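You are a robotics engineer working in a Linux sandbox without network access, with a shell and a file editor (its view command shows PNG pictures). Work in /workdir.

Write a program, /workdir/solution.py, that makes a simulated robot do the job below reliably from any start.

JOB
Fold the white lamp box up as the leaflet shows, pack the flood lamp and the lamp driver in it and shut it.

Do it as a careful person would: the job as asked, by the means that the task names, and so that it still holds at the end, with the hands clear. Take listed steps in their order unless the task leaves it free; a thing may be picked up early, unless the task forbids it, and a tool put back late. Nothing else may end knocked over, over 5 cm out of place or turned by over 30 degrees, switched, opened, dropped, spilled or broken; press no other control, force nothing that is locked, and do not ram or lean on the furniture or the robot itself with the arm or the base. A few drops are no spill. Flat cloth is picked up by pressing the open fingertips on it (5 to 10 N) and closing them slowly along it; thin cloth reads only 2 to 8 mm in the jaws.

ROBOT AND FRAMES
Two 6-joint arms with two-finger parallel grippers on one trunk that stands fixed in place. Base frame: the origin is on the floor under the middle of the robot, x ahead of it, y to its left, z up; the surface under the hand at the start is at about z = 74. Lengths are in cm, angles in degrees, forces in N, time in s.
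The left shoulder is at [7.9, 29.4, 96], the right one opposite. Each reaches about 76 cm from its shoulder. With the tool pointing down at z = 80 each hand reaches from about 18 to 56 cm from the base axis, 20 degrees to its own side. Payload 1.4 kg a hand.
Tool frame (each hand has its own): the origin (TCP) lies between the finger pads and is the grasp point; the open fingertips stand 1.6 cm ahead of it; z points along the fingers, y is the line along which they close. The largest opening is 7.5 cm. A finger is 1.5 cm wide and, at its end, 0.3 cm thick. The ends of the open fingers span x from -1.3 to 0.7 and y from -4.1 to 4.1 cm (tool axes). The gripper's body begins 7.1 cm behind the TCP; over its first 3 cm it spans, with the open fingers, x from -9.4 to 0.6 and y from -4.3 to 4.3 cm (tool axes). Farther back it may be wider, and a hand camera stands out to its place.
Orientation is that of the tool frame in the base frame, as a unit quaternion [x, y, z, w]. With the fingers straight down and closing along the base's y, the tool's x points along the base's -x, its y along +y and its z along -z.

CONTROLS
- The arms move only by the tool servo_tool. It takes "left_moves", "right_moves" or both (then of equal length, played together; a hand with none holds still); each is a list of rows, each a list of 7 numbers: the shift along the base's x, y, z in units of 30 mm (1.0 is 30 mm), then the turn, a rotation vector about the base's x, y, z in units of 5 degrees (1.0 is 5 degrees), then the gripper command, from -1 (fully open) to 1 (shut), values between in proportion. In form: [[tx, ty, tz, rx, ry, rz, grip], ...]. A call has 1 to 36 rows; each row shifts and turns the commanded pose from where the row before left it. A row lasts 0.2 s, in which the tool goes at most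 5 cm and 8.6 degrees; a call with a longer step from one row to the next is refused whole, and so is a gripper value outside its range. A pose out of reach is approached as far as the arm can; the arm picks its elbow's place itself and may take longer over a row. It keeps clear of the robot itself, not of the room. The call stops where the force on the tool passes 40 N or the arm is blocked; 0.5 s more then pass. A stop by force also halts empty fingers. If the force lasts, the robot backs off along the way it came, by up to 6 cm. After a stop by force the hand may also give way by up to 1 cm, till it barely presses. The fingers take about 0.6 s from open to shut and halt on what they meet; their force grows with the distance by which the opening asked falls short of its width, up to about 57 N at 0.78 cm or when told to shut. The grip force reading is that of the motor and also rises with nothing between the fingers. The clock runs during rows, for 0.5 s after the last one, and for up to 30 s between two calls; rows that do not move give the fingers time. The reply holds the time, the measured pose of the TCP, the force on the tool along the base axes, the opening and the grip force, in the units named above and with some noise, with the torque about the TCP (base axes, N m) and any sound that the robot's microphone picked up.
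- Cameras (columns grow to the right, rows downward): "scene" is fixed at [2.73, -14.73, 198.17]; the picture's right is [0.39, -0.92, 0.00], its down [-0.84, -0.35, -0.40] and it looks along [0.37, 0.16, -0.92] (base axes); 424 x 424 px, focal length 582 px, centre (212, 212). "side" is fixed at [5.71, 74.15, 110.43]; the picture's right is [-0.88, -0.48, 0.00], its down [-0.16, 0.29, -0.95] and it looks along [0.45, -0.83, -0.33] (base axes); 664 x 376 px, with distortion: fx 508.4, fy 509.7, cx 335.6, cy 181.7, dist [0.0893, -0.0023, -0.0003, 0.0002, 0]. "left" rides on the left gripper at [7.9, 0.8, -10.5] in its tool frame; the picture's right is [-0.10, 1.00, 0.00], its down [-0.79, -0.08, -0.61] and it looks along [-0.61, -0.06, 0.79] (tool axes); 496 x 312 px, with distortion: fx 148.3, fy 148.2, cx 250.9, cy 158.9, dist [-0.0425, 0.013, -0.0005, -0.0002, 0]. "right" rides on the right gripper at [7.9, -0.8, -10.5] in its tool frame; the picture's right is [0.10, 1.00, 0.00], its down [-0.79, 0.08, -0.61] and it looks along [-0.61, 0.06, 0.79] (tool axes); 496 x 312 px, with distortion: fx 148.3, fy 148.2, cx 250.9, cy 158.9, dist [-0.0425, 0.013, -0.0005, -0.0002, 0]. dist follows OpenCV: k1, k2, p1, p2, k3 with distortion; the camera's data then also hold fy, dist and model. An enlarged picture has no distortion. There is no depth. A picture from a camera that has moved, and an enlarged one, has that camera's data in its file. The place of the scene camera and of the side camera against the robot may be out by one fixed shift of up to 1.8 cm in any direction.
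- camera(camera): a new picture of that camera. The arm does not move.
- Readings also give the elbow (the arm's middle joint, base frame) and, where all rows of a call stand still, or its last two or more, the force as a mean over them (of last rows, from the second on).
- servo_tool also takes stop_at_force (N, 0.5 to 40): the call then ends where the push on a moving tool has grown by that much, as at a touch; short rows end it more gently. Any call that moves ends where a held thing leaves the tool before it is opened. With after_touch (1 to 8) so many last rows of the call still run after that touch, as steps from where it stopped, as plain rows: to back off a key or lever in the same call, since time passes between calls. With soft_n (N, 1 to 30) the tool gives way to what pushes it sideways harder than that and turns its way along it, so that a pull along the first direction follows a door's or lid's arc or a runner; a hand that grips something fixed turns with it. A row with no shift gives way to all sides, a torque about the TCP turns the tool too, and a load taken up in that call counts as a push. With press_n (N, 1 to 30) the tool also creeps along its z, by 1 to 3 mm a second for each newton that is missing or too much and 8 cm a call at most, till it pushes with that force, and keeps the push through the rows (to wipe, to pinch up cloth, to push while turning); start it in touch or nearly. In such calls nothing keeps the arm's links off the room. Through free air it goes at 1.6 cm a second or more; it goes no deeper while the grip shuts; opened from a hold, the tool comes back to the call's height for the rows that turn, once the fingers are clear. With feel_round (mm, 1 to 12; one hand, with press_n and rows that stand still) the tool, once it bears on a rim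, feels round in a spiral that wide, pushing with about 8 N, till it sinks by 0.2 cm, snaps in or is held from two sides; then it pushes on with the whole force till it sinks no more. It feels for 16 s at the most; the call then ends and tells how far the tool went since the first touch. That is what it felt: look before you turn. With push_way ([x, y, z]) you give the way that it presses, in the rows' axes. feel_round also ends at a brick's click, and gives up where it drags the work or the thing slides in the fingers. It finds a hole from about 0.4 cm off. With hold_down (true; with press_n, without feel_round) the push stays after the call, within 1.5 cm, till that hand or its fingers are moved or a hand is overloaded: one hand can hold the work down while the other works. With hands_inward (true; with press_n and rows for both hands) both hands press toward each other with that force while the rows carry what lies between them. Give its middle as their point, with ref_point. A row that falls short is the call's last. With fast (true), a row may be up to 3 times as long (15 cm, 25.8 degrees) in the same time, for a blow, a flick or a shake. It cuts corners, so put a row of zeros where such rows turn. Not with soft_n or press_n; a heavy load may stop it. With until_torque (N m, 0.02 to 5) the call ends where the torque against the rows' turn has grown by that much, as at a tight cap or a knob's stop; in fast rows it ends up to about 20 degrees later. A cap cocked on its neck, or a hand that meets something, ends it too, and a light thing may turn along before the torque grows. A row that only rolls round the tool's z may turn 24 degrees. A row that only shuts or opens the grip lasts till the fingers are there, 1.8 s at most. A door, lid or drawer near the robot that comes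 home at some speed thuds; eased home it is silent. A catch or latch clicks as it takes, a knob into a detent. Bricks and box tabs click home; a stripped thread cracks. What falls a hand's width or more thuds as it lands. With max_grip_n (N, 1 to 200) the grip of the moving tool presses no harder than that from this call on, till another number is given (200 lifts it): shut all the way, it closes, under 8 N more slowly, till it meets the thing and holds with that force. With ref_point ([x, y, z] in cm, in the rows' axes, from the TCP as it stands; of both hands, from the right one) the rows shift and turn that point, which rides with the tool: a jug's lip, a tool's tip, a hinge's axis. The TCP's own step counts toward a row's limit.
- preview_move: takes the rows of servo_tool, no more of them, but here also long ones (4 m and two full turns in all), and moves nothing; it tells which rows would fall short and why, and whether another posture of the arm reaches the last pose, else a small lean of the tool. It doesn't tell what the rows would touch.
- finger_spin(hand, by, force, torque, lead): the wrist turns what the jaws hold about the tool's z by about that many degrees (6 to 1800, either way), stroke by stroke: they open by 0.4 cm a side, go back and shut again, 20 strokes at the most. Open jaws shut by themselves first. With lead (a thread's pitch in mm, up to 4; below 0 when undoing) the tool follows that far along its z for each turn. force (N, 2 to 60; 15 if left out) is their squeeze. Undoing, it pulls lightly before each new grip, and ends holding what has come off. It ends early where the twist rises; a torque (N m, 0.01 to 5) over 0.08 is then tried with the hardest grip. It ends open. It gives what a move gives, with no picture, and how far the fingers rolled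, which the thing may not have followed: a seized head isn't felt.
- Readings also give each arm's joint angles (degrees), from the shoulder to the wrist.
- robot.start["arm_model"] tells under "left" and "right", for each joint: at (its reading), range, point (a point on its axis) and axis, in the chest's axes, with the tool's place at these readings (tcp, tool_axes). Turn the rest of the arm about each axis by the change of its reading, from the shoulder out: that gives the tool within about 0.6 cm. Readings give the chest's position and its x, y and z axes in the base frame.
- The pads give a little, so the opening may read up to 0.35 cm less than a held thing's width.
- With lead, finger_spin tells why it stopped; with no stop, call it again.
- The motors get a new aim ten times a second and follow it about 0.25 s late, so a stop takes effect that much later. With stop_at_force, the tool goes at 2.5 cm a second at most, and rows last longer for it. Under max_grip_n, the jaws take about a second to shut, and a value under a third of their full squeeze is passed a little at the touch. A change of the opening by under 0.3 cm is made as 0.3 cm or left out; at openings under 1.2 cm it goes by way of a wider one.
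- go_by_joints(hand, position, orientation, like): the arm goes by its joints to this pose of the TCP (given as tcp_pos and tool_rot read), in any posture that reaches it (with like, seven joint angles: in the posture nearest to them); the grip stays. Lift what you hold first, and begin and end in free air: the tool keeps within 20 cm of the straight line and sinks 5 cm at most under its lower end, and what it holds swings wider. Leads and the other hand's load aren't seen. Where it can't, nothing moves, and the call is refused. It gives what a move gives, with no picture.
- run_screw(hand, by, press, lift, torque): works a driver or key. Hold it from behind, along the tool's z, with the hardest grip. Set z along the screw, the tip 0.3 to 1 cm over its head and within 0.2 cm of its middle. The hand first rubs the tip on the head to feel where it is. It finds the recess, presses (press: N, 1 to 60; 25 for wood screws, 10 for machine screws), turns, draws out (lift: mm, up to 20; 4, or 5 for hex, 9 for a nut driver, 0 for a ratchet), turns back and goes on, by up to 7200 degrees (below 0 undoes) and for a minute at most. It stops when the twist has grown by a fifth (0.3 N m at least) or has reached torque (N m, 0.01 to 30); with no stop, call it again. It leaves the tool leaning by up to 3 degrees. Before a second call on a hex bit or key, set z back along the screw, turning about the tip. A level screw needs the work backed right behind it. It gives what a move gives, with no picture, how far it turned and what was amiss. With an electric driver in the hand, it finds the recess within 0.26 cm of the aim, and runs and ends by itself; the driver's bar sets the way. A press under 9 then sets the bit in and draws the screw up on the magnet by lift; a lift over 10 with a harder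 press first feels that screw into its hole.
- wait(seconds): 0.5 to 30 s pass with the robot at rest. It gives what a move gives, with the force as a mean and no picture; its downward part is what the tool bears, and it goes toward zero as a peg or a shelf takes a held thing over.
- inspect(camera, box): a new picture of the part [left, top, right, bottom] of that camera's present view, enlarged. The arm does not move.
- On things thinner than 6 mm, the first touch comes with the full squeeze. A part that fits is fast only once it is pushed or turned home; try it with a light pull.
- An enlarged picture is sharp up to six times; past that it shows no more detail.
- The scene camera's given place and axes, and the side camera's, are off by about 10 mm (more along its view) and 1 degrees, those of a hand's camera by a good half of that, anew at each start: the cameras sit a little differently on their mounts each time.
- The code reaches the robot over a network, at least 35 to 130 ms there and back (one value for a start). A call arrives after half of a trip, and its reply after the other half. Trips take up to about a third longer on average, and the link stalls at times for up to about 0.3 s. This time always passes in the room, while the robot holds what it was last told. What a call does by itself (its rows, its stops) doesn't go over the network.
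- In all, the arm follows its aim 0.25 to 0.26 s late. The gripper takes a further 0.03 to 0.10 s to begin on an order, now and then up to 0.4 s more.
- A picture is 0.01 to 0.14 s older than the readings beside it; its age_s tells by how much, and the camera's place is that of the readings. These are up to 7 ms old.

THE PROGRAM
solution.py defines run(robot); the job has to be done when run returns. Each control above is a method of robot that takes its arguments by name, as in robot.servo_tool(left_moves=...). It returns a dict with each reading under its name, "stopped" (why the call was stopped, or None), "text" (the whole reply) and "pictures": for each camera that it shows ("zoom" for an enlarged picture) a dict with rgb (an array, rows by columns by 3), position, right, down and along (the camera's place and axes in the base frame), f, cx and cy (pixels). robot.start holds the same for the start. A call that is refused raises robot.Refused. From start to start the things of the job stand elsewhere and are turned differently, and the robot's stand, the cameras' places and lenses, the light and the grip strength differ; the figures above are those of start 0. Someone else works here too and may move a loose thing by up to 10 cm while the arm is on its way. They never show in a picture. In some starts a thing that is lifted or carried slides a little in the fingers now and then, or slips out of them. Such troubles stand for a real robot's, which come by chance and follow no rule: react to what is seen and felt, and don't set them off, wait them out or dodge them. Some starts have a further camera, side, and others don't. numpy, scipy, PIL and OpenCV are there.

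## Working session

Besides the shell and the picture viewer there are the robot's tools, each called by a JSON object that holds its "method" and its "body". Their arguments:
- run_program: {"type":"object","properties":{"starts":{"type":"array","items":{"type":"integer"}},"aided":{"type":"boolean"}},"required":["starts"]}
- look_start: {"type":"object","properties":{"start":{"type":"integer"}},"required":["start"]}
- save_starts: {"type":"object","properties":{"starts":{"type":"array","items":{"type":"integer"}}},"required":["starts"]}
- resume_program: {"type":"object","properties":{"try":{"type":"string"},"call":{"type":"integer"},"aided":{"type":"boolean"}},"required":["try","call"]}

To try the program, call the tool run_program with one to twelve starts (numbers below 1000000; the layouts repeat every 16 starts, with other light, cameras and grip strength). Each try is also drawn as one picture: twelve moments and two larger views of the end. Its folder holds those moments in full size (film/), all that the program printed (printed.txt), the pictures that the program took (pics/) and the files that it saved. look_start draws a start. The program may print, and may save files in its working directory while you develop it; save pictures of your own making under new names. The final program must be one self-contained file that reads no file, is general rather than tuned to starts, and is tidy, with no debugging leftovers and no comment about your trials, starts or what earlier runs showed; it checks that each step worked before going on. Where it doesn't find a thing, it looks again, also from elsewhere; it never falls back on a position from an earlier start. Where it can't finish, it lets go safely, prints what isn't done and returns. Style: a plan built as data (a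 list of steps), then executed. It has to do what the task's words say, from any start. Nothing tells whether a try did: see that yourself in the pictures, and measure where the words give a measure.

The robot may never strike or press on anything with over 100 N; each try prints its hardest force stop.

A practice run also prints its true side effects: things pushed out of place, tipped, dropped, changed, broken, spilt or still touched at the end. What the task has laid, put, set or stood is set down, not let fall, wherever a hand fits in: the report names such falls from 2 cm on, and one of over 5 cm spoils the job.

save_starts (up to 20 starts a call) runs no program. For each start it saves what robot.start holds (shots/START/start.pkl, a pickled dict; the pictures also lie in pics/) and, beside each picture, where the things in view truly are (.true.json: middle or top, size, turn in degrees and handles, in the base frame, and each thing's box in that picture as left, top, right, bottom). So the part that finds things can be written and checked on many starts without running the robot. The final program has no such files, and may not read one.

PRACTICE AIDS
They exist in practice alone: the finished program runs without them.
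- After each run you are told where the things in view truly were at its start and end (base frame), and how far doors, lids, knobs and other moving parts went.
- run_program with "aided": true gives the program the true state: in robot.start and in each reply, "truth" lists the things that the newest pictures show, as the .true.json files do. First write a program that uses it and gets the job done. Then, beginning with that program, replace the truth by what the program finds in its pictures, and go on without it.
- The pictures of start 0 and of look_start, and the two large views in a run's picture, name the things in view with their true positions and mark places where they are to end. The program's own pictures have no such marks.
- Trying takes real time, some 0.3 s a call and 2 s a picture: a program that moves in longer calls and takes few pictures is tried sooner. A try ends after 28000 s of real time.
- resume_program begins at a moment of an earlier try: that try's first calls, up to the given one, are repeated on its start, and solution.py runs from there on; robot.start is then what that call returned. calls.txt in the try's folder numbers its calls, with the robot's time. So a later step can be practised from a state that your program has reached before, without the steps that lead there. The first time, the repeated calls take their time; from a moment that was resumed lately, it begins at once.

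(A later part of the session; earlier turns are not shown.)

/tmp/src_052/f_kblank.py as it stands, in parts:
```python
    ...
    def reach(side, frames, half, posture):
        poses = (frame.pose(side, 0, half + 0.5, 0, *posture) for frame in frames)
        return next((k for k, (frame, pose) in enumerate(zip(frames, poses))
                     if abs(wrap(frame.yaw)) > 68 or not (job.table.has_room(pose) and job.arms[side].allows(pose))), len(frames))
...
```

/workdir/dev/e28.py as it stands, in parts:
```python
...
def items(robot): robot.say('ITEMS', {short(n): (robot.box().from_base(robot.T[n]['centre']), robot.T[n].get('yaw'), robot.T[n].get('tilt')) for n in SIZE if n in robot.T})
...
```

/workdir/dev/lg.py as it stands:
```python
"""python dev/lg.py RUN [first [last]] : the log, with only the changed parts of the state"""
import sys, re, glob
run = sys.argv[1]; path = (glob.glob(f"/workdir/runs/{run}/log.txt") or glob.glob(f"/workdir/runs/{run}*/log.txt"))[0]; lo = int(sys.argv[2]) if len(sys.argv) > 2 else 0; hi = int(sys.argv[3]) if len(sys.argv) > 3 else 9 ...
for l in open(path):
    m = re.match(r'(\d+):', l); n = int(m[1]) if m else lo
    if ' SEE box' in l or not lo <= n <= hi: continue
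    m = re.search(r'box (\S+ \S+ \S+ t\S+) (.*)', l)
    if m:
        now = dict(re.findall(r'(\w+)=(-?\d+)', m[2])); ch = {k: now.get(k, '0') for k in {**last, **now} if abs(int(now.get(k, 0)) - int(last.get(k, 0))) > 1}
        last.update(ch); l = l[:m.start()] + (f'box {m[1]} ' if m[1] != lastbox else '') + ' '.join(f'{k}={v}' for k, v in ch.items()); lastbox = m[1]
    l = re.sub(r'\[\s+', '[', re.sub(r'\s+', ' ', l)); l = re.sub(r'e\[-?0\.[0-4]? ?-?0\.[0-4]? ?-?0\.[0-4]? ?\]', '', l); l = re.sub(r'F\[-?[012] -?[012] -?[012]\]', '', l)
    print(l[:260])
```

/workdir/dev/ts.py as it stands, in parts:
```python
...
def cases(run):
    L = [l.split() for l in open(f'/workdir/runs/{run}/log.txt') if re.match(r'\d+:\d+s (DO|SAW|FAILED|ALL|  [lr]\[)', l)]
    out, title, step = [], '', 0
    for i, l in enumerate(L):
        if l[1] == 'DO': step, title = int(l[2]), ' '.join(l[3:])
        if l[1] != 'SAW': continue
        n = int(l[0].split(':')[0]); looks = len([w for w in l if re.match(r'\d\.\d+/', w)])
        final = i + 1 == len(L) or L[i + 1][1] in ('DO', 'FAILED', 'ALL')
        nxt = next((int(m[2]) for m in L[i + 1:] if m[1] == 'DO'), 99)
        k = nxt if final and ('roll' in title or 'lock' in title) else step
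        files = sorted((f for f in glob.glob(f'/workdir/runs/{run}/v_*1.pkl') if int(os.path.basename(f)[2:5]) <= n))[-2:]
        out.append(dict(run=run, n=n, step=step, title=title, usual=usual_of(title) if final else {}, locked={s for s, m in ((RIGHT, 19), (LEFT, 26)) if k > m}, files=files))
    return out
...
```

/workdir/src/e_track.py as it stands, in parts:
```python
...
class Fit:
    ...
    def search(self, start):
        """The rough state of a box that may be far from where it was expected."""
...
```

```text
truly, at the end (base frame, cm): white lamp box middle [40.3, -0.2, 74.1], turned -89.0 degrees; flood lamp middle [39.1, 2.3, 75.4], turned -180.0 degrees; white lamp box inside top [40.7, -0.2, 74.2], turned -89.0 degrees; lamp driver middle [39.9, -3.6, 75.1], turned 1.0 degrees; white lamp box left wall top middle [40.1, 8.2, 80.3], turned to 91.3 degrees (shut 90.0, open 0.0); white lamp box right wall top middle [40.4, -8.6, 80.3], turned to 92.2 degrees (shut 90.0, open 0.0); white lamp box left front ear middle [37.2, 8.1, 77.1], turned to 89.5 degrees (shut 90.0, open 0.0); white lamp box left outer wall middle [40.1, 8.4, 77.2], turned to 89.6 degrees (shut 90.0, open 0.0); white lamp box right front ear middle [37.5, -8.6, 77.1], turned to 89.5 degrees (shut 90.0, open 0.0); white lamp box left lid wing middle [40.1, 7.5, 77.8], turned to 90.5 degrees (shut 90.0, open 0.0); white lamp box left inner wall middle [40.1, 7.9, 77.3], turned to 88.1 degrees (shut 90.0, open 0.0); white lamp box right outer wall middle [40.4, -8.8, 77.2], turned to 89.6 degrees (shut 90.0, open 0.0); white lamp box right lid wing middle [40.4, -8.0, 77.8], turned to 89.1 degrees (shut 90.0, open 0.0); white lamp box right inner wall middle [40.4, -8.3, 77.3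], turned to 87.1 degrees (shut 90.0, open 0.0); white lamp box left back ear middle [42.9, 8.2, 77.0], turned to 89.5 degrees (shut 90.0, open 0.0); white lamp box right back ear middle [43.2, -8.5, 77.0], turned to 89.5 degrees (shut 90.0, open 0.0)
truly, parts that move: white lamp box left back ear turns from 90 (shut) to 0 (open) degrees: 0 at the start, -30.3 to 172 on the way, 89.5 at the end; white lamp box left wall top turns from 90 (shut) to 0 (open) degrees: -0 at the start, -0 to 92.9 on the way, 91.3 at the end; white lamp box left outer wall turns from 90 (shut) to 0 (open) degrees: -0 at the start, -0 to 90.5 on the way, 89.6 at the end; white lamp box left inner wall turns from 90 (shut) to 0 (open) degrees: -0 at the start, -0.1 to 106.9 on the way, 88.1 at the end; white lamp box front wall turns from 90 (shut) to 0 (open) degrees: 0 at the start, 0 to 151.9 on the way, 89.2 at the end; white lamp box right front ear turns from 90 (shut) to 0 (open) degrees: -0 at the start, -26.3 to 168.7 on the way, 89.5 at the end; white lamp box left lid wing turns from 90 (shut) to 0 (open) degrees: 0 at the start, 0 to 165.5 on the way, 90.5 at the end; white lamp box left front ear turns from 90 (shut) to 0 (open) degrees: -0 at the start, -26.3 to 169.1 on the way, 89.5 at the end

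start 101: the program ran to its end; ended at 612 s after 297 calls; force stops 1, the hardest at 40 N; side effects: none; picture: runs/053_start101/film.png
truly, at the start (base frame, cm): white lamp box middle [37.8, -17.8, 74.1], turned -47.0 degrees; flood lamp middle [41.4, 29.4, 75.2], turned 81.0 degrees; white lamp box inside top [38.1, -17.5, 74.2], turned -47.0 degrees; lamp driver middle [54.8, -50.3, 74.9], turned -106.0 degrees; white lamp box left inner wall middle [25.4, -4.4, 74.1], turned to -0.0 degrees (shut 90.0, open 0.0); white lamp box left wall top middle [27.6, -6.8, 74.1], turned to -0.0 degrees (shut 90.0, open 0.0); white lamp box front wall middle [31.8, -23.4, 74.1], turned to 0.0 degrees (shut 90.0, open 0.0); white lamp box left back ear middle [36.5, -4.6, 74.1], turned to 0.0 degrees (shut 90.0, open 0.0); white lamp box left outer wall middle [29.9, -9.2, 74.1], turned to -0.0 degrees (shut 90.0, open 0.0); white lamp box right front ear middle [39.1, -31.0, 74.1], turned to -0.0 degrees (shut 90.0, open 0.0); white lamp box left lid wing middle [43.0, 0.7, 74.1], turned to 0.0 degrees (shut 90.0, open 0.0); white lamp box left front ear middle [24.7, -15.5, 74.1], turned to -0.0 degrees (shut 90.0, open 0.0); white lamp box right outer wall middle [45.8, -26.4, 74.1], turned to -0.0 degrees (shut 90.0, open 0.0); white lamp box right wall top middle [48.0, -28.8, 74.1], turned to -0.0 degrees (shut 90.0, open 0.0); white lamp box back wall middle [43.8, -12.2, 74.1], turned to -0.0 degrees (shut 90.0, open 0.0); white lamp box right inner wall middle [50.3, -31.2, 74.1], turned to -0.0 degrees (shut 90.0, open 0.0)
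truly, at the end (base frame, cm): white lamp box middle [38.7, 0.3, 74.1], turned -93.0 degrees; flood lamp middle [38.4, 2.7, 75.4], turned 86.0 degrees; white lamp box inside top [39.1, 0.3, 74.2], turned -93.0 degrees; lamp driver middle [38.4, -3.3, 75.1], turned 178.0 degrees; white lamp box left wall top middle [39.1, 8.7, 80.3], turned to 87.5 degrees (shut 90.0, open 0.0); white lamp box left front ear middle [36.2, 8.8, 77.1], turned to 89.4 degrees (shut 90.0, open 0.0); white lamp box left outer wall middle [39.1, 8.9, 77.2], turned to 89.6 degrees (shut 90.0, open 0.0); white lamp box right wall top middle [38.3, -8.0, 80.3], turned to 94.4 degrees (shut 90.0, open 0.0); white lamp box left lid wing middle [39.1, 8.1, 77.8], turned to 90.8 degrees (shut 90.0, open 0.0); white lamp box left inner wall middle [39.1, 8.4, 77.3], turned to 91.8 degrees (shut 90.0, open 0.0); white lamp box right front ear middle [35.4, -7.9, 77.1], turned to 89.5 degrees (shut 90.0, open 0.0); white lamp box left back ear middle [41.9, 8.6, 77.0], turned to 89.5 degrees (shut 90.0, open 0.0); white lamp box right outer wall middle [38.3, -8.2, 77.2], turned to 89.6 degrees (shut 90.0, open 0.0); white lamp box right lid wing middle [38.3, -7.4, 77.8], turned to 89.1 degrees (shut 90.0, open 0.0); white lamp box right inner wall middle [38.3, -7.7, 77.2], turned to 84.9 degrees (shut 90.0, open 0.0); white lamp box right back ear middle [41.1, -8.1, 77.0], turned to 89.5 degrees (shut 90.0, open 0.0)
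truly, parts that move: white lamp box left inner wall turns from 90 (shut) to 0 (open) degrees: -0 at the start, -0.1 to 106.5 on the way, 91.8 at the end; white lamp box left wall top turns from 90 (shut) to 0 (open) degrees: -0 at the start, -0.3 to 100.5 on the way, 87.5 at the end; white lamp box front wall turns from 90 (shut) to 0 (open) degrees: 0 at the start, 0 to 151 on the way, 89.2 at the end; white lamp box left back ear turns from 90 (shut) to 0 (open) degrees: 0 at the start, -34.7 to 172 on the way, 89.5 at the end; white lamp box left outer wall turns from 90 (shut) to 0 (open) degrees: -0 at the start, -0 to 90.5 on the way, 89.6 at the end; white lamp box right front ear turns from 90 (shut) to 0 (open) degrees: -0 at the start, -23.7 to 166.2 on the way, 89.5 at the end; white lamp box left lid wing turns from 90 (shut) to 0 (open) degrees: 0 at the start, 0 to 166.1 on the way, 90.8 at the end; white lamp box left front ear turns from 90 (shut) to 0 (open) degrees: -0 at the start, -23.7 to 166.1 on the way, 89.4 at the end

start 109: the program ran to its end; ended at 614 s after 302 calls; force stops 1, the hardest at 40 N; side effects: none; picture: runs/053_start109/film.png
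truly, at the start (base frame, cm): white lamp box middle [43.1, -17.1, 74.1], turned -166.0 degrees; flood lamp middle [36.1, 21.7, 75.2], turned 57.0 degrees; white lamp box inside top [43.2, -17.5, 74.2], turned -166.0 degrees; lamp driver middle [56.2, -45.1, 74.9], turned -107.0 degrees; white lamp box right back ear middle [34.8, -27.4, 74.1], turned to 0.0 degrees (shut 90.0, open 0.0); white lamp box right lid wing middle [37.3, -35.4, 74.1], turned to 0.0 degrees (shut 90.0, open 0.0); white lamp box back wall middle [45.1, -25.1, 74.1], turned to -0.0 degrees (shut 90.0, open 0.0); white lamp box lid middle [47.1, -32.9, 74.1], turned to -0.0 degrees (shut 90.0, open 0.0); white lamp box right outer wall middle [31.8, -19.9, 74.1], turned to -0.0 degrees (shut 90.0, open 0.0); white lamp box right wall top middle [28.6, -20.7, 74.1], turned to -0.0 degrees (shut 90.0, open 0.0); white lamp box right inner wall middle [25.4, -21.5, 74.1], turned to -0.0 degrees (shut 90.0, open 0.0); white lamp box right front ear middle [30.9, -11.8, 74.1], turned to -0.0 degrees (shut 90.0, open 0.0); white lamp box tuck flap middle [48.9, -40.4, 74.1], turned to -0.0 degrees (shut 90.0, open 0.0); white lamp box front wall middle [41.2, -9.2, 74.1], turned to 0.0 degrees (shut 90.0, open 0.0); white lamp box left back ear middle [55.3, -22.3, 74.1], turned to 0.0 degrees (shut 90.0, open 0.0); white lamp box left lid wing middle [56.8, -30.6, 74.1], turned to 0.0 degrees (shut 90.0, open 0.0)
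truly, at the end (base frame, cm): white lamp box middle [41.0, -0.9, 74.1], turned -91.0 degrees; flood lamp middle [40.4, 1.7, 75.4], turned 87.0 degrees; white lamp box inside top [41.4, -0.9, 74.2], turned -91.0 degrees; lamp driver middle [40.1, -4.3, 75.1], turned 179.0 degrees; white lamp box right wall top middle [40.8, -9.3, 80.3], turned to 90.3 degrees (shut 90.0, open 0.0); white lamp box left wall top middle [41.2, 7.4, 80.3], turned to 89.9 degrees (shut 90.0, open 0.0); white lamp box right front ear middle [37.9, -9.2, 77.1], turned to 89.4 degrees (shut 90.0, open 0.0); white lamp box right outer wall middle [40.8, -9.5, 77.2], turned to 89.6 degrees (shut 90.0, open 0.0); white lamp box right lid wing middle [40.9, -8.7, 77.8], turned to 90.7 degrees (shut 90.0, open 0.0); white lamp box right inner wall middle [40.9, -9.0, 77.3], turned to 89.0 degrees (shut 90.0, open 0.0); white lamp box left front ear middle [38.3, 7.5, 77.1], turned to 89.5 degrees (shut 90.0, open 0.0); white lamp box left outer wall middle [41.2, 7.7, 77.2], turned to 89.6 degrees (shut 90.0, open 0.0); white lamp box left lid wing middle [41.2, 6.8, 77.8], turned to 90.2 degrees (shut 90.0, open 0.0); white lamp box left inner wall middle [41.2, 7.2, 77.3], turned to 89.4 degrees (shut 90.0, open 0.0); white lamp box right back ear middle [43.7, -9.4, 77.0], turned to 89.5 degrees (shut 90.0, open 0.0); white lamp box left back ear middle [44.0, 7.4, 77.0], turned to 89.5 degrees (shut 90.0, open 0.0)
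truly, parts that move: white lamp box right back ear turns from 90 (shut) to 0 (open) degrees: 0 at the start, -28.7 to 155.9 on the way, 89.5 at the end; white lamp box right lid wing turns from 90 (shut) to 0 (open) degrees: 0 at the start, -1.4 to 165.1 on the way, 90.7 at the end; white lamp box back wall turns from 90 (shut) to 0 (open) degrees: -0 at the start, -0 to 153.3 on the way, 91.2 at the end; white lamp box lid turns from 90 (shut) to 0 (open) degrees: -0 at the start, -3.6 to 91.2 on the way, 91.2 at the end; white lamp box right outer wall turns from 90 (shut) to 0 (open) degrees: -0 at the start, -0.1 to 90.8 on the way, 89.6 at the end; white lamp box right wall top turns from 90 (shut) to 0 (open) degrees: -0 at the start, -0 to 94.1 on the way, 90.3 at the end; white lamp box right inner wall turns from 90 (shut) to 0 (open) degrees: -0 at the start, -0 to 106 on the way, 89 at the end; white lamp box right front ear turns from 90 (shut) to 0 (open) degrees: -0 at the start, -28.5 to 171 on the way, 89.4 at the end

start 111: the program ran to its end; ended at 614 s after 288 calls; force stops 1, the hardest at 40 N; side effects: none; picture: runs/053_start111/film.png
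truly, at the start (base frame, cm): white lamp box middle [36.9, -1.8, 74.1], turned -116.0 degrees; flood lamp middle [42.6, 28.4, 75.2], turned -130.0 degrees; white lamp box inside top [37.3, -1.9, 74.2], turned -116.0 degrees; lamp driver middle [55.9, -32.1, 74.9], turned -120.0 degrees; white lamp box left front ear middle [34.5, 11.3, 74.1], turned to -0.0 degrees (shut 90.0, open 0.0); white lamp box front wall middle [29.6, 1.9, 74.1], turned to 0.0 degrees (shut 90.0, open 0.0); white lamp box left outer wall middle [42.2, 8.7, 74.1], turned to -0.0 degrees (shut 90.0, open 0.0); white lamp box right wall top middle [30.2, -15.2, 74.1], turned to -0.0 degrees (shut 90.0, open 0.0); white lamp box right outer wall middle [31.7, -12.2, 74.1], turned to -0.0 degrees (shut 90.0, open 0.0); white lamp box right inner wall middle [28.8, -18.1, 74.1], turned to -0.0 degrees (shut 90.0, open 0.0); white lamp box left wall top middle [43.6, 11.7, 74.1], turned to -0.0 degrees (shut 90.0, open 0.0); white lamp box right front ear middle [25.0, -7.7, 74.1], turned to -0.0 degrees (shut 90.0, open 0.0); white lamp box left inner wall middle [45.1, 14.6, 74.1], turned to -0.0 degrees (shut 90.0, open 0.0); white lamp box right back ear middle [39.4, -14.8, 74.1], turned to 0.0 degrees (shut 90.0, open 0.0); white lamp box left back ear middle [48.8, 4.1, 74.1], turned to 0.0 degrees (shut 90.0, open 0.0); white lamp box back wall middle [44.3, -5.4, 74.1], turned to -0.0 degrees (shut 90.0, open 0.0)
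truly, at the end (base frame, cm): white lamp box middle [38.1, -0.6, 74.1], turned -92.0 degrees; flood lamp middle [38.1, 1.7, 75.4], turned -93.0 degrees; white lamp box inside top [38.5, -0.6, 74.2], turned -92.0 degrees; lamp driver middle [38.2, -4.4, 75.1], turned 179.0 degrees; white lamp box right wall top middle [37.8, -9.0, 80.3], turned to 93.4 degrees (shut 90.0, open 0.0); white lamp box left wall top middle [38.4, 7.8, 80.3], turned to 93.3 degrees (shut 90.0, open 0.0); white lamp box right front ear middle [34.9, -8.9, 77.1], turned to 89.5 degrees (shut 90.0, open 0.0); white lamp box left front ear middle [35.5, 7.9, 77.1], turned to 89.5 degrees (shut 90.0, open 0.0); white lamp box right outer wall middle [37.8, -9.2, 77.2], turned to 89.6 degrees (shut 90.0, open 0.0); white lamp box right lid wing middle [37.9, -8.4, 77.8], turned to 89.1 degrees (shut 90.0, open 0.0); white lamp box right inner wall middle [37.8, -8.7, 77.2], turned to 85.9 degrees (shut 90.0, open 0.0); white lamp box left outer wall middle [38.4, 8.0, 77.2], turned to 89.6 degrees (shut 90.0, open 0.0); white lamp box left lid wing middle [38.4, 7.2, 77.8], turned to 89.1 degrees (shut 90.0, open 0.0); white lamp box left inner wall middle [38.4, 7.5, 77.2], turned to 86.0 degrees (shut 90.0, open 0.0); white lamp box right back ear middle [40.6, -9.0, 77.0], turned to 89.5 degrees (shut 90.0, open 0.0); white lamp box left back ear middle [41.2, 7.7, 77.0], turned to 89.5 degrees (shut 90.0, open 0.0)
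truly, parts that move: white lamp box left front ear turns from 90 (shut) to 0 (open) degrees: -0 at the start, -18.5 to 164.3 on the way, 89.5 at the end; white lamp box front wall turns from 90 (shut) to 0 (open) degrees: 0 at the start, 0 to 149.2 on the way, 89.3 at the end; white lamp box left outer wall turns from 90 (shut) to 0 (open) degrees: -0 at the start, -0.1 to 90.4 on the way, 89.6 at the end; white lamp box right wall top turns from 90 (shut) to 0 (open) degrees: -0 at the start, -0 to 95.6 on the way, 93.4 at the end; white lamp box right outer wall turns from 90 (shut) to 0 (open) degrees: -0 at the start, -0.1 to 90.6 on the way, 89.6 at the end; white lamp box right inner wall turns from 90 (shut) to 0 (open) degrees: -0 at the start, -0 to 107.7 on the way, 85.9 at the end; white lamp box left wall top turns from 90 (shut) to 0 (open) degrees: -0 at the start, -0.4 to 100.5 on the way, 93.3 at the end; white lamp box right front ear turns from 90 (shut) to 0 (open) degrees: -0 at the start, -18.5 to 167.6 on the way, 89.5 at the end

start 98: the program ran to its end; ended at 615 s after 288 calls; force stops 0; side effects: none; picture: runs/053_start98/film.png
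truly, at the start (base frame, cm): white lamp box middle [36.3, -2.1, 74.1], turned -51.0 degrees; flood lamp middle [41.8, 35.8, 75.2], turned 142.0 degrees; white lamp box inside top [36.6, -1.8, 74.2], turned -51.0 degrees; lamp driver middle [49.4, -25.0, 74.9], turned -168.0 degrees; white lamp box left back ear middle [35.8, 11.2, 74.1], turned to 0.0 degrees (shut 90.0, open 0.0); white lamp box left lid wing middle [42.5, 16.1, 74.1], turned to 0.0 degrees (shut 90.0, open 0.0); white lamp box left wall top middle [26.8, 9.5, 74.1], turned to -0.0 degrees (shut 90.0, open 0.0); white lamp box left inner wall middle [24.7, 12.0, 74.1], turned to -0.0 degrees (shut 90.0, open 0.0); white lamp box left outer wall middle [28.9, 6.9, 74.1], turned to -0.0 degrees (shut 90.0, open 0.0); white lamp box back wall middle [42.6, 3.1, 74.1], turned to -0.0 degrees (shut 90.0, open 0.0); white lamp box lid middle [48.9, 8.2, 74.1], turned to -0.0 degrees (shut 90.0, open 0.0); white lamp box tuck flap middle [54.9, 13.2, 74.1], turned to -0.0 degrees (shut 90.0, open 0.0); white lamp box left front ear middle [23.4, 1.0, 74.1], turned to -0.0 degrees (shut 90.0, open 0.0); white lamp box front wall middle [30.0, -7.3, 74.1], turned to 0.0 degrees (shut 90.0, open 0.0); white lamp box right lid wing middle [55.3, 0.5, 74.1], turned to 0.0 degrees (shut 90.0, open 0.0); white lamp box right back ear middle [49.2, -5.2, 74.1], turned to 0.0 degrees (shut 90.0, open 0.0)
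truly, at the end (base frame, cm): white lamp box middle [39.7, 1.4, 74.1], turned -90.0 degrees; flood lamp middle [39.2, 4.0, 75.4], turned 179.0 degrees; white lamp box inside top [40.1, 1.4, 74.2], turned -90.0 degrees; lamp driver middle [39.5, -2.2, 75.1], turned -180.0 degrees; white lamp box left wall top middle [39.7, 9.8, 80.3], turned to 94.8 degrees (shut 90.0, open 0.0); white lamp box left front ear middle [36.8, 9.8, 77.1], turned to 89.5 degrees (shut 90.0, open 0.0); white lamp box left outer wall middle [39.7, 10.0, 77.2], turned to 89.6 degrees (shut 90.0, open 0.0); white lamp box left lid wing middle [39.7, 9.2, 77.8], turned to 89.1 degrees (shut 90.0, open 0.0); white lamp box left inner wall middle [39.7, 9.5, 77.2], turned to 84.5 degrees (shut 90.0, open 0.0); white lamp box right wall top middle [39.6, -7.0, 80.3], turned to 93.2 degrees (shut 90.0, open 0.0); white lamp box right front ear middle [36.7, -7.0, 77.1], turned to 89.5 degrees (shut 90.0, open 0.0); white lamp box left back ear middle [42.5, 9.7, 77.0], turned to 89.5 degrees (shut 90.0, open 0.0); white lamp box right outer wall middle [39.6, -7.2, 77.2], turned to 89.6 degrees (shut 90.0, open 0.0); white lamp box right lid wing middle [39.6, -6.3, 77.8], turned to 90.6 degrees (shut 90.0, open 0.0); white lamp box right inner wall middle [39.6, -6.7, 77.2], turned to 86.1 degrees (shut 90.0, open 0.0); white lamp box right back ear middle [42.4, -7.0, 77.0], turned to 89.5 degrees (shut 90.0, open 0.0)
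truly, parts that move: white lamp box left back ear turns from 90 (shut) to 0 (open) degrees: 0 at the start, -30.7 to 166.2 on the way, 89.5 at the end; white lamp box left lid wing turns from 90 (shut) to 0 (open) degrees: 0 at the start, -0.1 to 164.3 on the way, 89.1 at the end; white lamp box left wall top turns from 90 (shut) to 0 (open) degrees: -0 at the start, -0 to 99.9 on the way, 94.8 at the end; white lamp box left inner wall turns from 90 (shut) to 0 (open) degrees: -0 at the start, -0.1 to 106.3 on the way, 84.5 at the end; white lamp box left outer wall turns from 90 (shut) to 0 (open) degrees: -0 at the start, -0 to 90.4 on the way, 89.6 at the end; white lamp box back wall turns from 90 (shut) to 0 (open) degrees: -0 at the start, -0 to 153.7 on the way, 91.1 at the end; white lamp box lid turns from 90 (shut) to 0 (open) degrees: -0 at the start, -3.7 to 91.3 on the way, 91.3 at the end; white lamp box tuck flap turns from 90 (shut) to 0 (open) degrees: -0 at the start, -0 to 121.6 on the way, 88.3 at the end

start 99: the program ran to its end; ended at 601 s after 285 calls; force stops 0; side effects: none; picture: runs/053_start99/film.png
truly, at the start (base frame, cm): white lamp box middle [31.5, 3.3, 74.1], turned -66.0 degrees; flood lamp middle [40.8, 31.5, 75.2], turned 168.0 degrees; white lamp box inside top [31.8, 3.5, 74.2], turned -66.0 degrees; lamp driver middle [44.3, -39.6, 74.9], turned -80.0 degrees; white lamp box right front ear middle [28.5, -9.6, 74.1], turned to -0.0 degrees (shut 90.0, open 0.0); white lamp box left outer wall middle [26.7, 14.0, 74.1], turned to -0.0 degrees (shut 90.0, open 0.0); white lamp box right outer wall middle [36.3, -7.3, 74.1], turned to -0.0 degrees (shut 90.0, open 0.0); white lamp box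 left back ear middle [34.4, 16.3, 74.1], turned to 0.0 degrees (shut 90.0, open 0.0); white lamp box right wall top middle [37.6, -10.4, 74.1], turned to -0.0 degrees (shut 90.0, open 0.0); white lamp box left wall top middle [25.3, 17.0, 74.1], turned to -0.0 degrees (shut 90.0, open 0.0); white lamp box right inner wall middle [39.0, -13.3, 74.1], turned to -0.0 degrees (shut 90.0, open 0.0); white lamp box back wall middle [39.0, 6.7, 74.1], turned to -0.0 degrees (shut 90.0, open 0.0); white lamp box left inner wall middle [24.0, 20.0, 74.1], turned to -0.0 degrees (shut 90.0, open 0.0); white lamp box left front ear middle [19.8, 9.7, 74.1], turned to -0.0 degrees (shut 90.0, open 0.0); white lamp box front wall middle [24.0, 0.0, 74.1], turned to 0.0 degrees (shut 90.0, open 0.0); white lamp box right back ear middle [43.1, -3.0, 74.1], turned to 0.0 degrees (shut 90.0, open 0.0)
truly, at the end (base frame, cm): white lamp box middle [37.6, 0.6, 74.1], turned -87.0 degrees; flood lamp middle [36.8, 2.7, 75.4], turned -179.0 degrees; white lamp box inside top [38.0, 0.6, 74.2], turned -87.0 degrees; lamp driver middle [37.5, -3.6, 75.1], turned 3.0 degrees; white lamp box left wall top middle [37.2, 9.0, 80.3], turned to 94.9 degrees (shut 90.0, open 0.0); white lamp box right wall top middle [37.9, -7.8, 80.3], turned to 90.1 degrees (shut 90.0, open 0.0); white lamp box left front ear middle [34.3, 8.8, 77.1], turned to 89.5 degrees (shut 90.0, open 0.0); white lamp box right front ear middle [35.1, -7.9, 77.1], turned to 89.4 degrees (shut 90.0, open 0.0); white lamp box left outer wall middle [37.2, 9.2, 77.2], turned to 89.6 degrees (shut 90.0, open 0.0); white lamp box left lid wing middle [37.3, 8.4, 77.8], turned to 89.9 degrees (shut 90.0, open 0.0); white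 lamp box right outer wall middle [38.0, -8.0, 77.2], turned to 89.6 degrees (shut 90.0, open 0.0); white lamp box left inner wall middle [37.2, 8.7, 77.2], turned to 84.4 degrees (shut 90.0, open 0.0); white lamp box right lid wing middle [37.9, -7.1, 77.8], turned to 89.5 degrees (shut 90.0, open 0.0); white lamp box right inner wall middle [37.9, -7.5, 77.3], turned to 89.2 degrees (shut 90.0, open 0.0); white lamp box left back ear middle [40.0, 9.1, 77.0], turned to 89.5 degrees (shut 90.0, open 0.0); white lamp box right back ear middle [40.8, -7.6, 77.0], turned to 89.5 degrees (shut 90.0, open 0.0)
truly, parts that move: white lamp box right front ear turns from 90 (shut) to 0 (open) degrees: -0 at the start, -15.6 to 162.1 on the way, 89.4 at the end; white lamp box left outer wall turns from 90 (shut) to 0 (open) degrees: -0 at the start, -0 to 90.5 on the way, 89.6 at the end; white lamp box right outer wall turns from 90 (shut) to 0 (open) degrees: -0 at the start, -0 to 90.4 on the way, 89.6 at the end; white lamp box left back ear turns from 90 (shut) to 0 (open) degrees: 0 at the start, -42.7 to 172 on the way, 89.5 at the end; white lamp box right wall top turns from 90 (shut) to 0 (open) degrees: -0 at the start, -0 to 91.5 on the way, 90.1 at the end; white lamp box left wall top turns from 90 (shut) to 0 (open) degrees: -0 at the start, -0.9 to 99.8 on the way, 94.9 at the end; white lamp box right inner wall turns from 90 (shut) to 0 (open) degrees: -0 at the start, -0.1 to 107.2 on the way, 89.2 at the end; white lamp box back wall turns from 90 (shut) to 0 (open) degrees: -0 at the start, -0 to 156.7 on the way, 91 at the end

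start 103: the program ran to its end; ended at 687 s after 337 calls; force stops 3, the hardest at 40 N; side effects: none; picture: runs/053_start103/film.png
truly, at the start (base frame, cm): white lamp box middle [43.9, 7.1, 74.1], turned 126.0 degrees; flood lamp middle [33.9, 31.2, 75.2], turned -24.0 degrees; white lamp box inside top [43.6, 6.9, 74.2], turned 126.0 degrees; lamp driver middle [35.1, -21.2, 74.9], turned -27.0 degrees; white lamp box right inner wall middle [33.2, 22.0, 74.1], turned to -0.0 degrees (shut 90.0, open 0.0); white lamp box left lid wing middle [36.5, -10.6, 74.1], turned to 0.0 degrees (shut 90.0, open 0.0); white lamp box right wall top middle [35.1, 19.3, 74.1], turned to -0.0 degrees (shut 90.0, open 0.0); white lamp box lid middle [30.7, -2.4, 74.1], turned to -0.0 degrees (shut 90.0, open 0.0); white lamp box tuck flap middle [24.4, -6.9, 74.1], turned to -0.0 degrees (shut 90.0, open 0.0); white lamp box right outer wall middle [37.1, 16.6, 74.1], turned to -0.0 degrees (shut 90.0, open 0.0); white lamp box left back ear middle [43.6, -6.1, 74.1], turned to 0.0 degrees (shut 90.0, open 0.0); white lamp box back wall middle [37.3, 2.3, 74.1], turned to -0.0 degrees (shut 90.0, open 0.0); white lamp box right front ear middle [44.3, 20.4, 74.1], turned to -0.0 degrees (shut 90.0, open 0.0); white lamp box right back ear middle [31.2, 11.0, 74.1], turned to 0.0 degrees (shut 90.0, open 0.0); white lamp box right lid wing middle [24.8, 5.7, 74.1], turned to 0.0 degrees (shut 90.0, open 0.0); white lamp box left outer wall middle [50.8, -2.4, 74.1], turned to -0.0 degrees (shut 90.0, open 0.0)
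truly, at the end (base frame, cm): white lamp box middle [40.0, -0.5, 74.1], turned -93.0 degrees; flood lamp middle [39.4, 1.4, 75.4], turned -4.0 degrees; white lamp box inside top [40.4, -0.6, 74.2], turned -93.0 degrees; lamp driver middle [39.6, -4.1, 75.1], turned 0.0 degrees; white lamp box left wall top middle [40.4, 7.8, 80.3], turned to 90.7 degrees (shut 90.0, open 0.0); white lamp box right wall top middle [39.6, -8.9, 80.3], turned to 87.7 degrees (shut 90.0, open 0.0); white lamp box left front ear middle [37.5, 8.0, 77.1], turned to 89.4 degrees (shut 90.0, open 0.0); white lamp box left outer wall middle [40.5, 8.1, 77.2], turned to 89.6 degrees (shut 90.0, open 0.0); white lamp box left lid wing middle [40.4, 7.2, 77.8], turned to 90.3 degrees (shut 90.0, open 0.0); white lamp box left inner wall middle [40.4, 7.5, 77.3], turned to 88.6 degrees (shut 90.0, open 0.0); white lamp box right front ear middle [36.7, -8.7, 77.1], turned to 89.4 degrees (shut 90.0, open 0.0); white lamp box right outer wall middle [39.6, -9.1, 77.2], turned to 89.6 degrees (shut 90.0, open 0.0); white lamp box right lid wing middle [39.7, -8.3, 77.8], turned to 89.1 degrees (shut 90.0, open 0.0); white lamp box right inner wall middle [39.6, -8.6, 77.3], turned to 91.6 degrees (shut 90.0, open 0.0); white lamp box left back ear middle [43.2, 7.7, 77.0], turned to 89.5 degrees (shut 90.0, open 0.0); white lamp box right back ear middle [42.4, -9.0, 77.0], turned to 89.5 degrees (shut 90.0, open 0.0)
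truly, parts that move: white lamp box right inner wall turns from 90 (shut) to 0 (open) degrees: -0 at the start, -0 to 107 on the way, 91.6 at the end; white lamp box left lid wing turns from 90 (shut) to 0 (open) degrees: 0 at the start, 0 to 164.6 on the way, 90.3 at the end; white lamp box right wall top turns from 90 (shut) to 0 (open) degrees: -0 at the start, -0 to 97.4 on the way, 87.7 at the end; white lamp box lid turns from 90 (shut) to 0 (open) degrees: -0 at the start, -3.6 to 91.2 on the way, 91.2 at the end; white lamp box tuck flap turns from 90 (shut) to 0 (open) degrees: -0 at the start, -0.9 to 122.2 on the way, 88.4 at the end; white lamp box right outer wall turns from 90 (shut) to 0 (open) degrees: -0 at the start, -0.1 to 90.5 on the way, 89.6 at the end; white lamp box left back ear turns from 90 (shut) to 0 (open) degrees: 0 at the start, -30.1 to 172 on the way, 89.5 at the end; white lamp box back wall turns from 90 (shut) to 0 (open) degrees: -0 at the start, -0 to 153.6 on the way, 91.2 at the end
```

```bash
cd /workdir; for d in runs/053_*; do echo "== $d: $(grep -E 'FAILED|ALL DONE|CRASH' $d/log.txt | cut -c1-120)"; grep ' DO ' $d/log.txt | awk '{printf "%s ", $3}'; echo; done; grep -E "leant|blocked" runs/053_*/log.txt | cut -c1-200; python dev/lg.py 053_start104 78 120 | cut -c1-220
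```

```text
== runs/053_start101: 297:612s ALL DONE box 38.7 0.3 -3 t0 front=89 back=91 lid=91 tuck=88 lfe=89 lbe=90 lw=91 lo=90 lt=88 li=92 rfe=90 rbe=90
0 1 3 4 4 5 6 7 8 9 10 11 12 13 14 15 16 17 18 22 23 24 25 27 28 29 30 31 32 
== runs/053_start103: 337:686s ALL DONE box 40.0 -0.5 -3 t0 front=89 back=91 lid=91 tuck=88 lfe=89 lbe=90 lw=90 lo=90 lt=91 li=89 rfe=89 rbe=9
0 1 2 3 3 4 4 5 6 7 8 9 10 11 12 13 14 15 16 17 18 22 23 24 25 27 28 28 28 29 30 31 32 
== runs/053_start104: 109:213s FAILED 8 set the box square before the robot the box is not to be made out box 33.0 -3.6 96 t33 front=76 back=6
0 2 3 3 3 4 5 6 7 8 
== runs/053_start106: 293:605s ALL DONE box 40.3 -0.2 4 t0 front=89 back=91 lid=91 tuck=88 lfe=89 lbe=90 lw=89 lo=90 lt=87 li=92 rfe=89 rbe=90
0 1 3 4 5 6 7 8 9 10 11 12 13 14 15 16 17 18 19 22 23 24 25 27 28 29 30 31 32 
== runs/053_start107: 324:653s ALL DONE box 39.6 -0.1 1 t0 front=89 back=91 lid=91 tuck=88 lfe=90 lbe=90 lw=89 lo=90 lt=94 li=85 rfe=90 rbe=90
0 1 2 3 3 4 5 6 7 8 9 10 11 12 13 14 15 16 17 18 22 23 23 24 25 26 27 28 29 30 31 32 
== runs/053_start108: 139:163s FAILED 2 set the flood lamp aside could not set the flood lamp aside box 27.2 -3.7 -45 t0 
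0 1 2 2 2 2 2 2 
== runs/053_start109: 302:614s ALL DONE box 41.0 -0.9 -1 t0 front=89 back=91 lid=91 tuck=88 lfe=90 lbe=90 lw=90 lo=90 lt=90 li=89 rfe=89 rbe=9
0 1 2 3 4 5 6 7 8 9 10 11 12 13 14 15 16 17 18 22 23 24 25 27 28 29 30 31 32 
== runs/053_start111: 288:614s ALL DONE box 38.1 -0.6 -2 t0 front=89 back=91 lid=91 tuck=88 lfe=90 lbe=90 lw=89 lo=90 lt=93 li=86 rfe=90 rbe=9
0 2 3 4 5 6 7 8 9 10 11 12 13 14 15 16 17 18 22 23 24 25 27 28 29 30 31 32 
== runs/053_start120: 306:623s ALL DONE box 37.8 1.1 3 t0 front=89 back=91 lid=91 tuck=88 lfe=90 lbe=90 lw=89 lo=90 lt=95 li=84 rfe=89 rbe=90 
0 2 3 3 4 5 6 7 8 9 10 11 12 13 14 15 16 17 18 22 23 23 24 25 27 28 29 30 31 32 
== runs/053_start123: 313:634s ALL DONE box 40.3 -0.2 1 t0 front=89 back=91 lid=91 tuck=88 lfe=90 lbe=90 lw=90 lo=90 lt=91 li=88 rfe=90 rbe=90
0 1 2 3 4 5 6 7 8 9 10 11 12 13 14 15 16 17 17 18 22 23 24 25 27 28 29 30 31 32 
== runs/053_start98: 288:615s ALL DONE box 39.7 1.4 0 t0 front=89 back=91 lid=91 tuck=88 lfe=90 lbe=90 lw=89 lo=90 lt=95 li=84 rfe=90 rbe=90 
0 1 3 4 5 6 7 8 9 10 11 12 13 14 15 16 17 18 22 23 24 25 27 28 29 30 31 32 
== runs/053_start99: 285:601s ALL DONE box 37.6 0.6 3 t0 front=89 back=91 lid=91 tuck=88 lfe=90 lbe=90 lw=90 lo=90 lt=95 li=84 rfe=89 rbe=90 
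0 2 3 4 5 6 7 8 9 10 11 12 13 14 15 16 17 18 22 23 24 25 27 28 29 30 31 32 
78:142s r[-6.9 -3. 5.7]e[0.5 -0.5 0.7]F[0 -4 5] box 32.9 -3.8 97 t0 front=72 back=43 tuck=4
79:144s r[-14.2 -2.6 4.8]e[0.2 -0.5 -0.2] front=33
81:144s SAW (33.5,-4.0,96.1) err -0.0 0.1 -0.3 0.001/0.77 
81:144s DO 7 fold the front and back walls up 
82:150s r[-2.8 0.2 1.7]e[-0.1 -1. -0.9]F[1 -5 3] front=138
83:151s r[-2.7 0.2 1.2]e[-0.1 -1.2 -1. ]F[0 -6 14] front=146 lfe=-14 rfe=-14
84:155s l[20.1 -0.2 22.9] front=150 lfe=-21 rfe=-21
85:158s l[13.1 0.4 2.9] box 32.9 -3.7 97 t0 lfe=-23 rfe=-23
86:161s l[2.4 0.2 2.7] back=134 lfe=-25 rfe=-25
87:165s r[-21.9 -0.1 10.3] box 32.8 -3.3 97 t0 front=90 back=137 lfe=-10 rfe=-10
88:166s l[2.4 0.3 1.8]e[-0.3 0.8 -0.5]F[-1 1 16] back=147 lbe=-7 rbe=-7
90:182s l[21.6 -0.4 12.1]e[0.5 -0.3 0.1] box 33.2 -5.3 97 t0 front=76 back=92 lbe=-14 rbe=-14
92:182s SAW (33.6,-5.5,95.7) err -0.2 0.1 -0.7 0.000/0.84 
92:182s DO 8 set the box square before the robot 
93:190s TEXT left hand out of reach, approached as far as the arm can: row 17 (row 17: the arm would meet the other arm; short by 0.9 cm and 0.0 degrees) 
94:190s TEXT left hand out of reach, approached as far as the arm can: row 1 (row 1: the arm would meet the other arm; short by 3.3 cm and 0.0 degrees) 
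94:190s l[-6.1 2.9 11.1]e[-0. -0.4 3.1] r[-18.3 3.5 16.2] 
95:191s TEXT left hand out of reach, approached as far as the arm can: row 1 (row 1: the arm would meet the other arm; short by 4.6 cm and 0.0 degrees) 
95:191s l[-6.1 2.8 11.1] 
97:194s TEXT left hand out of reach, approached as far as the arm can: row 1 (row 1: the arm would meet the other arm; short by 2.1 cm and 1.0 degrees) 
98:194s TEXT left hand out of reach, approached as far as the arm can: row 1 (row 1: the arm would meet the other arm; short by 3.9 cm and 1.0 degrees) 
99:195s TEXT left hand out of reach, approached as far as the arm can: row 1 (row 1: the arm would meet the other arm; short by 5.5 cm and 1.0 degrees) 
99:195s l[-6.2 2.9 10.7] 
101:198s l[21.3 -2.5 12.9] box 33.0 -3.7 96 t32 back=71 tuck=2 lbe=-9 rbe=-10 lo=-2
104:202s l[-7.8 23.9 16.1] r[-8. -24.1 16.3] box 33.0 -3.6 96 t33 back=68
107:213s l[-7.7 16.7 20.4] r[-7.8 -16.9 20.4] 
109:213s SAW (40.0,0.0,0.0) err 6.4 3.8 -95.4 back+25 lbe-5 0.397/0.23! 0.068/0.47! 0.122/0.33! 
109:213s FAILED 8 set the box square before the robot the box is not to be made out 
109:213s CP failed 
```

```bash
cd /workdir && python dev/lg.py 053_start108 13 70 | cut -c1-220
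```

```text
13:11s l[28.9 5.7 13.1] r[28.9 -20. 13. ] box 27.2 -3.7 -45 t0 
15:11s blank (26.5,-3.7,-45.3) true (27.2,-3.7,-45.0) edge 14.0 goal (34.0,4.0,-88.0) 8 {} 
15:11s DO 1 set the lamp driver aside 
16:14s l[-16. 23.3 15.9] r[18.2 -10.3 16. ] 
17:15s l[-10.7 18.5 20.1] r[13.4 -5. 20.3] 
20:17s l[-15.8 23.7 15.8] r[18.3 -10.3 15.8] 
21:18s l[-15.4 36.6 15. ] r[31.7 -9.7 15.1] 
24:20s l[-15.3 23.7 15.9]e[0.6 -0.1 -0.1] r[18.5 -10.2 16.1] 
25:21s l[-22.4 25.7 14.9] r[20.4 -16.9 15. ] 
28:23s r[25.6 -30.5 9. ] l[-15.4 23.3 15.9] 
31:24s r[25.4 -30.2 4.1] 
32:26s r[25.8 -30.1 0.9] 
33:29s r[25.5 -30.1 2.8] 
34:31s r[31.9 -10.6 2.7]e[0.5 0.2 0. ] 
35:32s r[31.7 -10.9 3.1] 
36:34s r[31.9 -10.7 0.6] 
37:36s r[31.2 -11.5 4. ] 
38:37s r[30.5 -12.3 10.7]e[0.2 -0. 0.7] 
38:37s DO 2 set the flood lamp aside 
39:41s l[-25.6 16. 8.8] r[18.3 -10.3 16.1] 
42:42s TEXT left hand out of reach, approached as far as the arm can: row 1 (row 1: the arm would meet the robot's body; short by 1.9 cm and 1.0 degrees) 
43:42s TEXT left hand out of reach, approached as far as the arm can: row 1 (row 1: the arm would meet the robot's body; short by 4.8 cm and 1.0 degrees) 
43:42s l[-25.3 16.1 8.5] 
45:44s TEXT left hand out of reach, approached as far as the arm can: row 1 (row 1: the arm would meet the robot's body; short by 1.4 cm and 0.0 degrees) 
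46:45s TEXT left hand out of reach, approached as far as the arm can: row 1 (row 1: the arm would meet the robot's body; short by 2.3 cm and 0.0 degrees) 
47:46s TEXT left hand out of reach, approached as far as the arm can: row 1 (row 1: the arm would meet the robot's body; short by 3.4 cm and 0.0 degrees) 
48:46s TEXT left hand out of reach, approached as far as the arm can: row 1 (row 1: the arm would meet the robot's body; short by 4.3 cm and 0.0 degrees) 
48:46s l[-25.3 16.1 8.5] 
50:48s TEXT left hand out of reach, approached as far as the arm can: row 1 (row 1: the arm would meet the robot's body; short by 1.3 cm and 0.0 degrees) 
51:50s TEXT left hand out of reach, approached as far as the arm can: row 1 (row 1: the arm would meet the robot's body; short by 1.0 cm and 0.0 degrees) 
52:51s TEXT left hand out of reach, approached as far as the arm can: row 1 (row 1: the arm would meet the robot's body; short by 0.6 cm and 0.0 degrees) 
53:54s l[-25. 15.3 2.8] 
54:56s l[-24.7 15.8 10. ]e[0.6 -0.2 0. ] 
54:56s DO 2 set the flood lamp aside 
55:62s l[-25.3 15.4 9. ] r[18.3 -10.4 16.1] 
58:62s TEXT left hand out of reach, approached as far as the arm can: row 1 (row 1: the arm would meet the robot's body; short by 2.0 cm and 1.0 degrees) 
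59:63s TEXT left hand out of reach, approached as far as the arm can: row 1 (row 1: the arm would meet the robot's body; short by 5.1 cm and 1.0 degrees) 
59:63s l[-25. 15.7 8.8] 
61:65s TEXT left hand out of reach, approached as far as the arm can: row 1 (row 1: the arm would meet the robot's body; short by 1.2 cm and 1.0 degrees) 
62:66s TEXT left hand out of reach, approached as far as the arm can: row 1 (row 1: the arm would meet the robot's body; short by 2.3 cm and 2.0 degrees) 
63:66s TEXT left hand out of reach, approached as far as the arm can: row 1 (row 1: the arm would meet the robot's body; short by 3.4 cm and 2.0 degrees) 
64:67s TEXT left hand out of reach, approached as far as the arm can: row 1 (row 1: the arm would meet the robot's body; short by 4.4 cm and 2.0 degrees) 
64:67s l[-25. 15.7 8.7] 
66:69s TEXT left hand out of reach, approached as far as the arm can: row 1 (row 1: the arm would meet the robot's body; short by 1.2 cm and 0.0 degrees) 
67:70s TEXT left hand out of reach, approached as far as the arm can: row 1 (row 1: the arm would meet the robot's body; short by 1.3 cm and 0.0 degrees) 
68:72s TEXT left hand out of reach, approached as far as the arm can: row 1 (row 1: the arm would meet the robot's body; short by 0.9 cm and 0.0 degrees) 
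69:73s TEXT left hand out of reach, approached as far as the arm can: row 1 (row 1: the arm would meet the robot's body; short by 0.7 cm and 0.0 degrees) 
70:76s l[-25.4 15.5 2.6] 
```

```bash
cd /workdir && cat > dev/ev.py <<'E'
"""python dev/ev.py GLOB... : shortfalls, blocks and force stops, by step"""
import sys, glob, re, collections
ev=collections.defaultdict(list)
for g in sys.argv[1:]:
  for d in sorted(glob.glob('/workdir/runs/'+g)):
    step=''
    for l in open(d+'/log.txt'):
        if ' DO ' in l: step=l.split(' DO ')[1].strip()[:34]
        if 'TEXT' in l:
            n=l.split(':')[0]; tag=d.split('/')[-1].replace('_start','_')+':'+n
            m=re.search(r'(left|right) hand out of reach.*?\(row \d+: (.*?); short by ([\d.]+) cm and ([\d.]+)', l)
            if m: ev[step, m[1][0]+' '+m[2][-22:]].append((float(m[3]), tag))
            elif 'leant' in l or 'blocked' in l: ev[step,'LEANT/BLOCKED'].append((0,tag))
            elif '40 N' in l: ev[step,'40N '+re.search(r'\((\w+) hand', l)[1]].append((0,tag))
for k,v in sorted(ev.items(), key=lambda kv:int(kv[0][0].split()[0])):
    best={}
    for a,t in v:
        r=t.split(':')[0]
        if a>=best.get(r,(0,''))[0]: best[r]=(a,t)
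    print(f'{k[0]:35s}{k[1]:25s}', *[f'{t}' + (f'={a}' if a else '') for a,t in sorted(best.values(), reverse=True)[:7]], f'({len(best)})')
E
python dev/ev.py '052_*' '053_*'; grep -rn "preview" dev/*.py | head -5 | cut -c1-220; grep -rhi "preview" runs/0*/printed.txt runs/0*/log.txt 2>/dev/null | head -5 | cut -c1-300
```

```text
1 set the lamp driver aside        r (1 is at the shoulder)  052_85:31=4.4 (1)
2 set the flood lamp aside         l  meet the robot's body  053_108:94=5.1 (1)
3 lay the flat box crosswise       40N left                  053_103:38 052_87:47 (2)
3 lay the flat box crosswise       l  meet the robot's body  052_92:52=1.2 053_120:28=0.8 (2)
5 raise the back wall              l uld meet the other arm  052_84:67=2.1 (1)
8 set the box square before the ro l uld meet the other arm  053_104:99=5.5 052_84:97=1.7 (2)
8 set the box square before the ro r  meet the robot's body  052_90:84=0.6 (1)
8 set the box square before the ro l  meet the robot's body  053_123:95=0.4 (1)
11 fold the right back ear in      LEANT/BLOCKED             052_92:129 052_90:111 052_88:120 (3)
16 raise the right side wall       40N left                  053_120:149 053_111:141 053_107:159 053_103:168 053_101:147 052_89:140 (6)
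23 raise the left side wall        40N right                 053_120:190 053_109:194 053_106:185 053_103:212 052_94:210 052_92:213 052_90:201 (8)
dev/ctl.py:57:    def preview(s, left=None, right=None):
dev/ctl.py:66:        return s.robot.preview_move(**args)
dev/e1.py:31:    print(robot.preview_move(left_moves=[[0,-12,0,0,0,0,0]])['text'])
dev/e4.py:5:    print(c.preview(left=[(W(-6, -13.5, 12), RL, 0), (W(-6, -13.5, 0), RL, 0)]))
dev/e4.py:6:    print(c.preview(right=[(W(7, 2, 12), RR, 0), (W(7, 2, 0), RR, 0)]))
```

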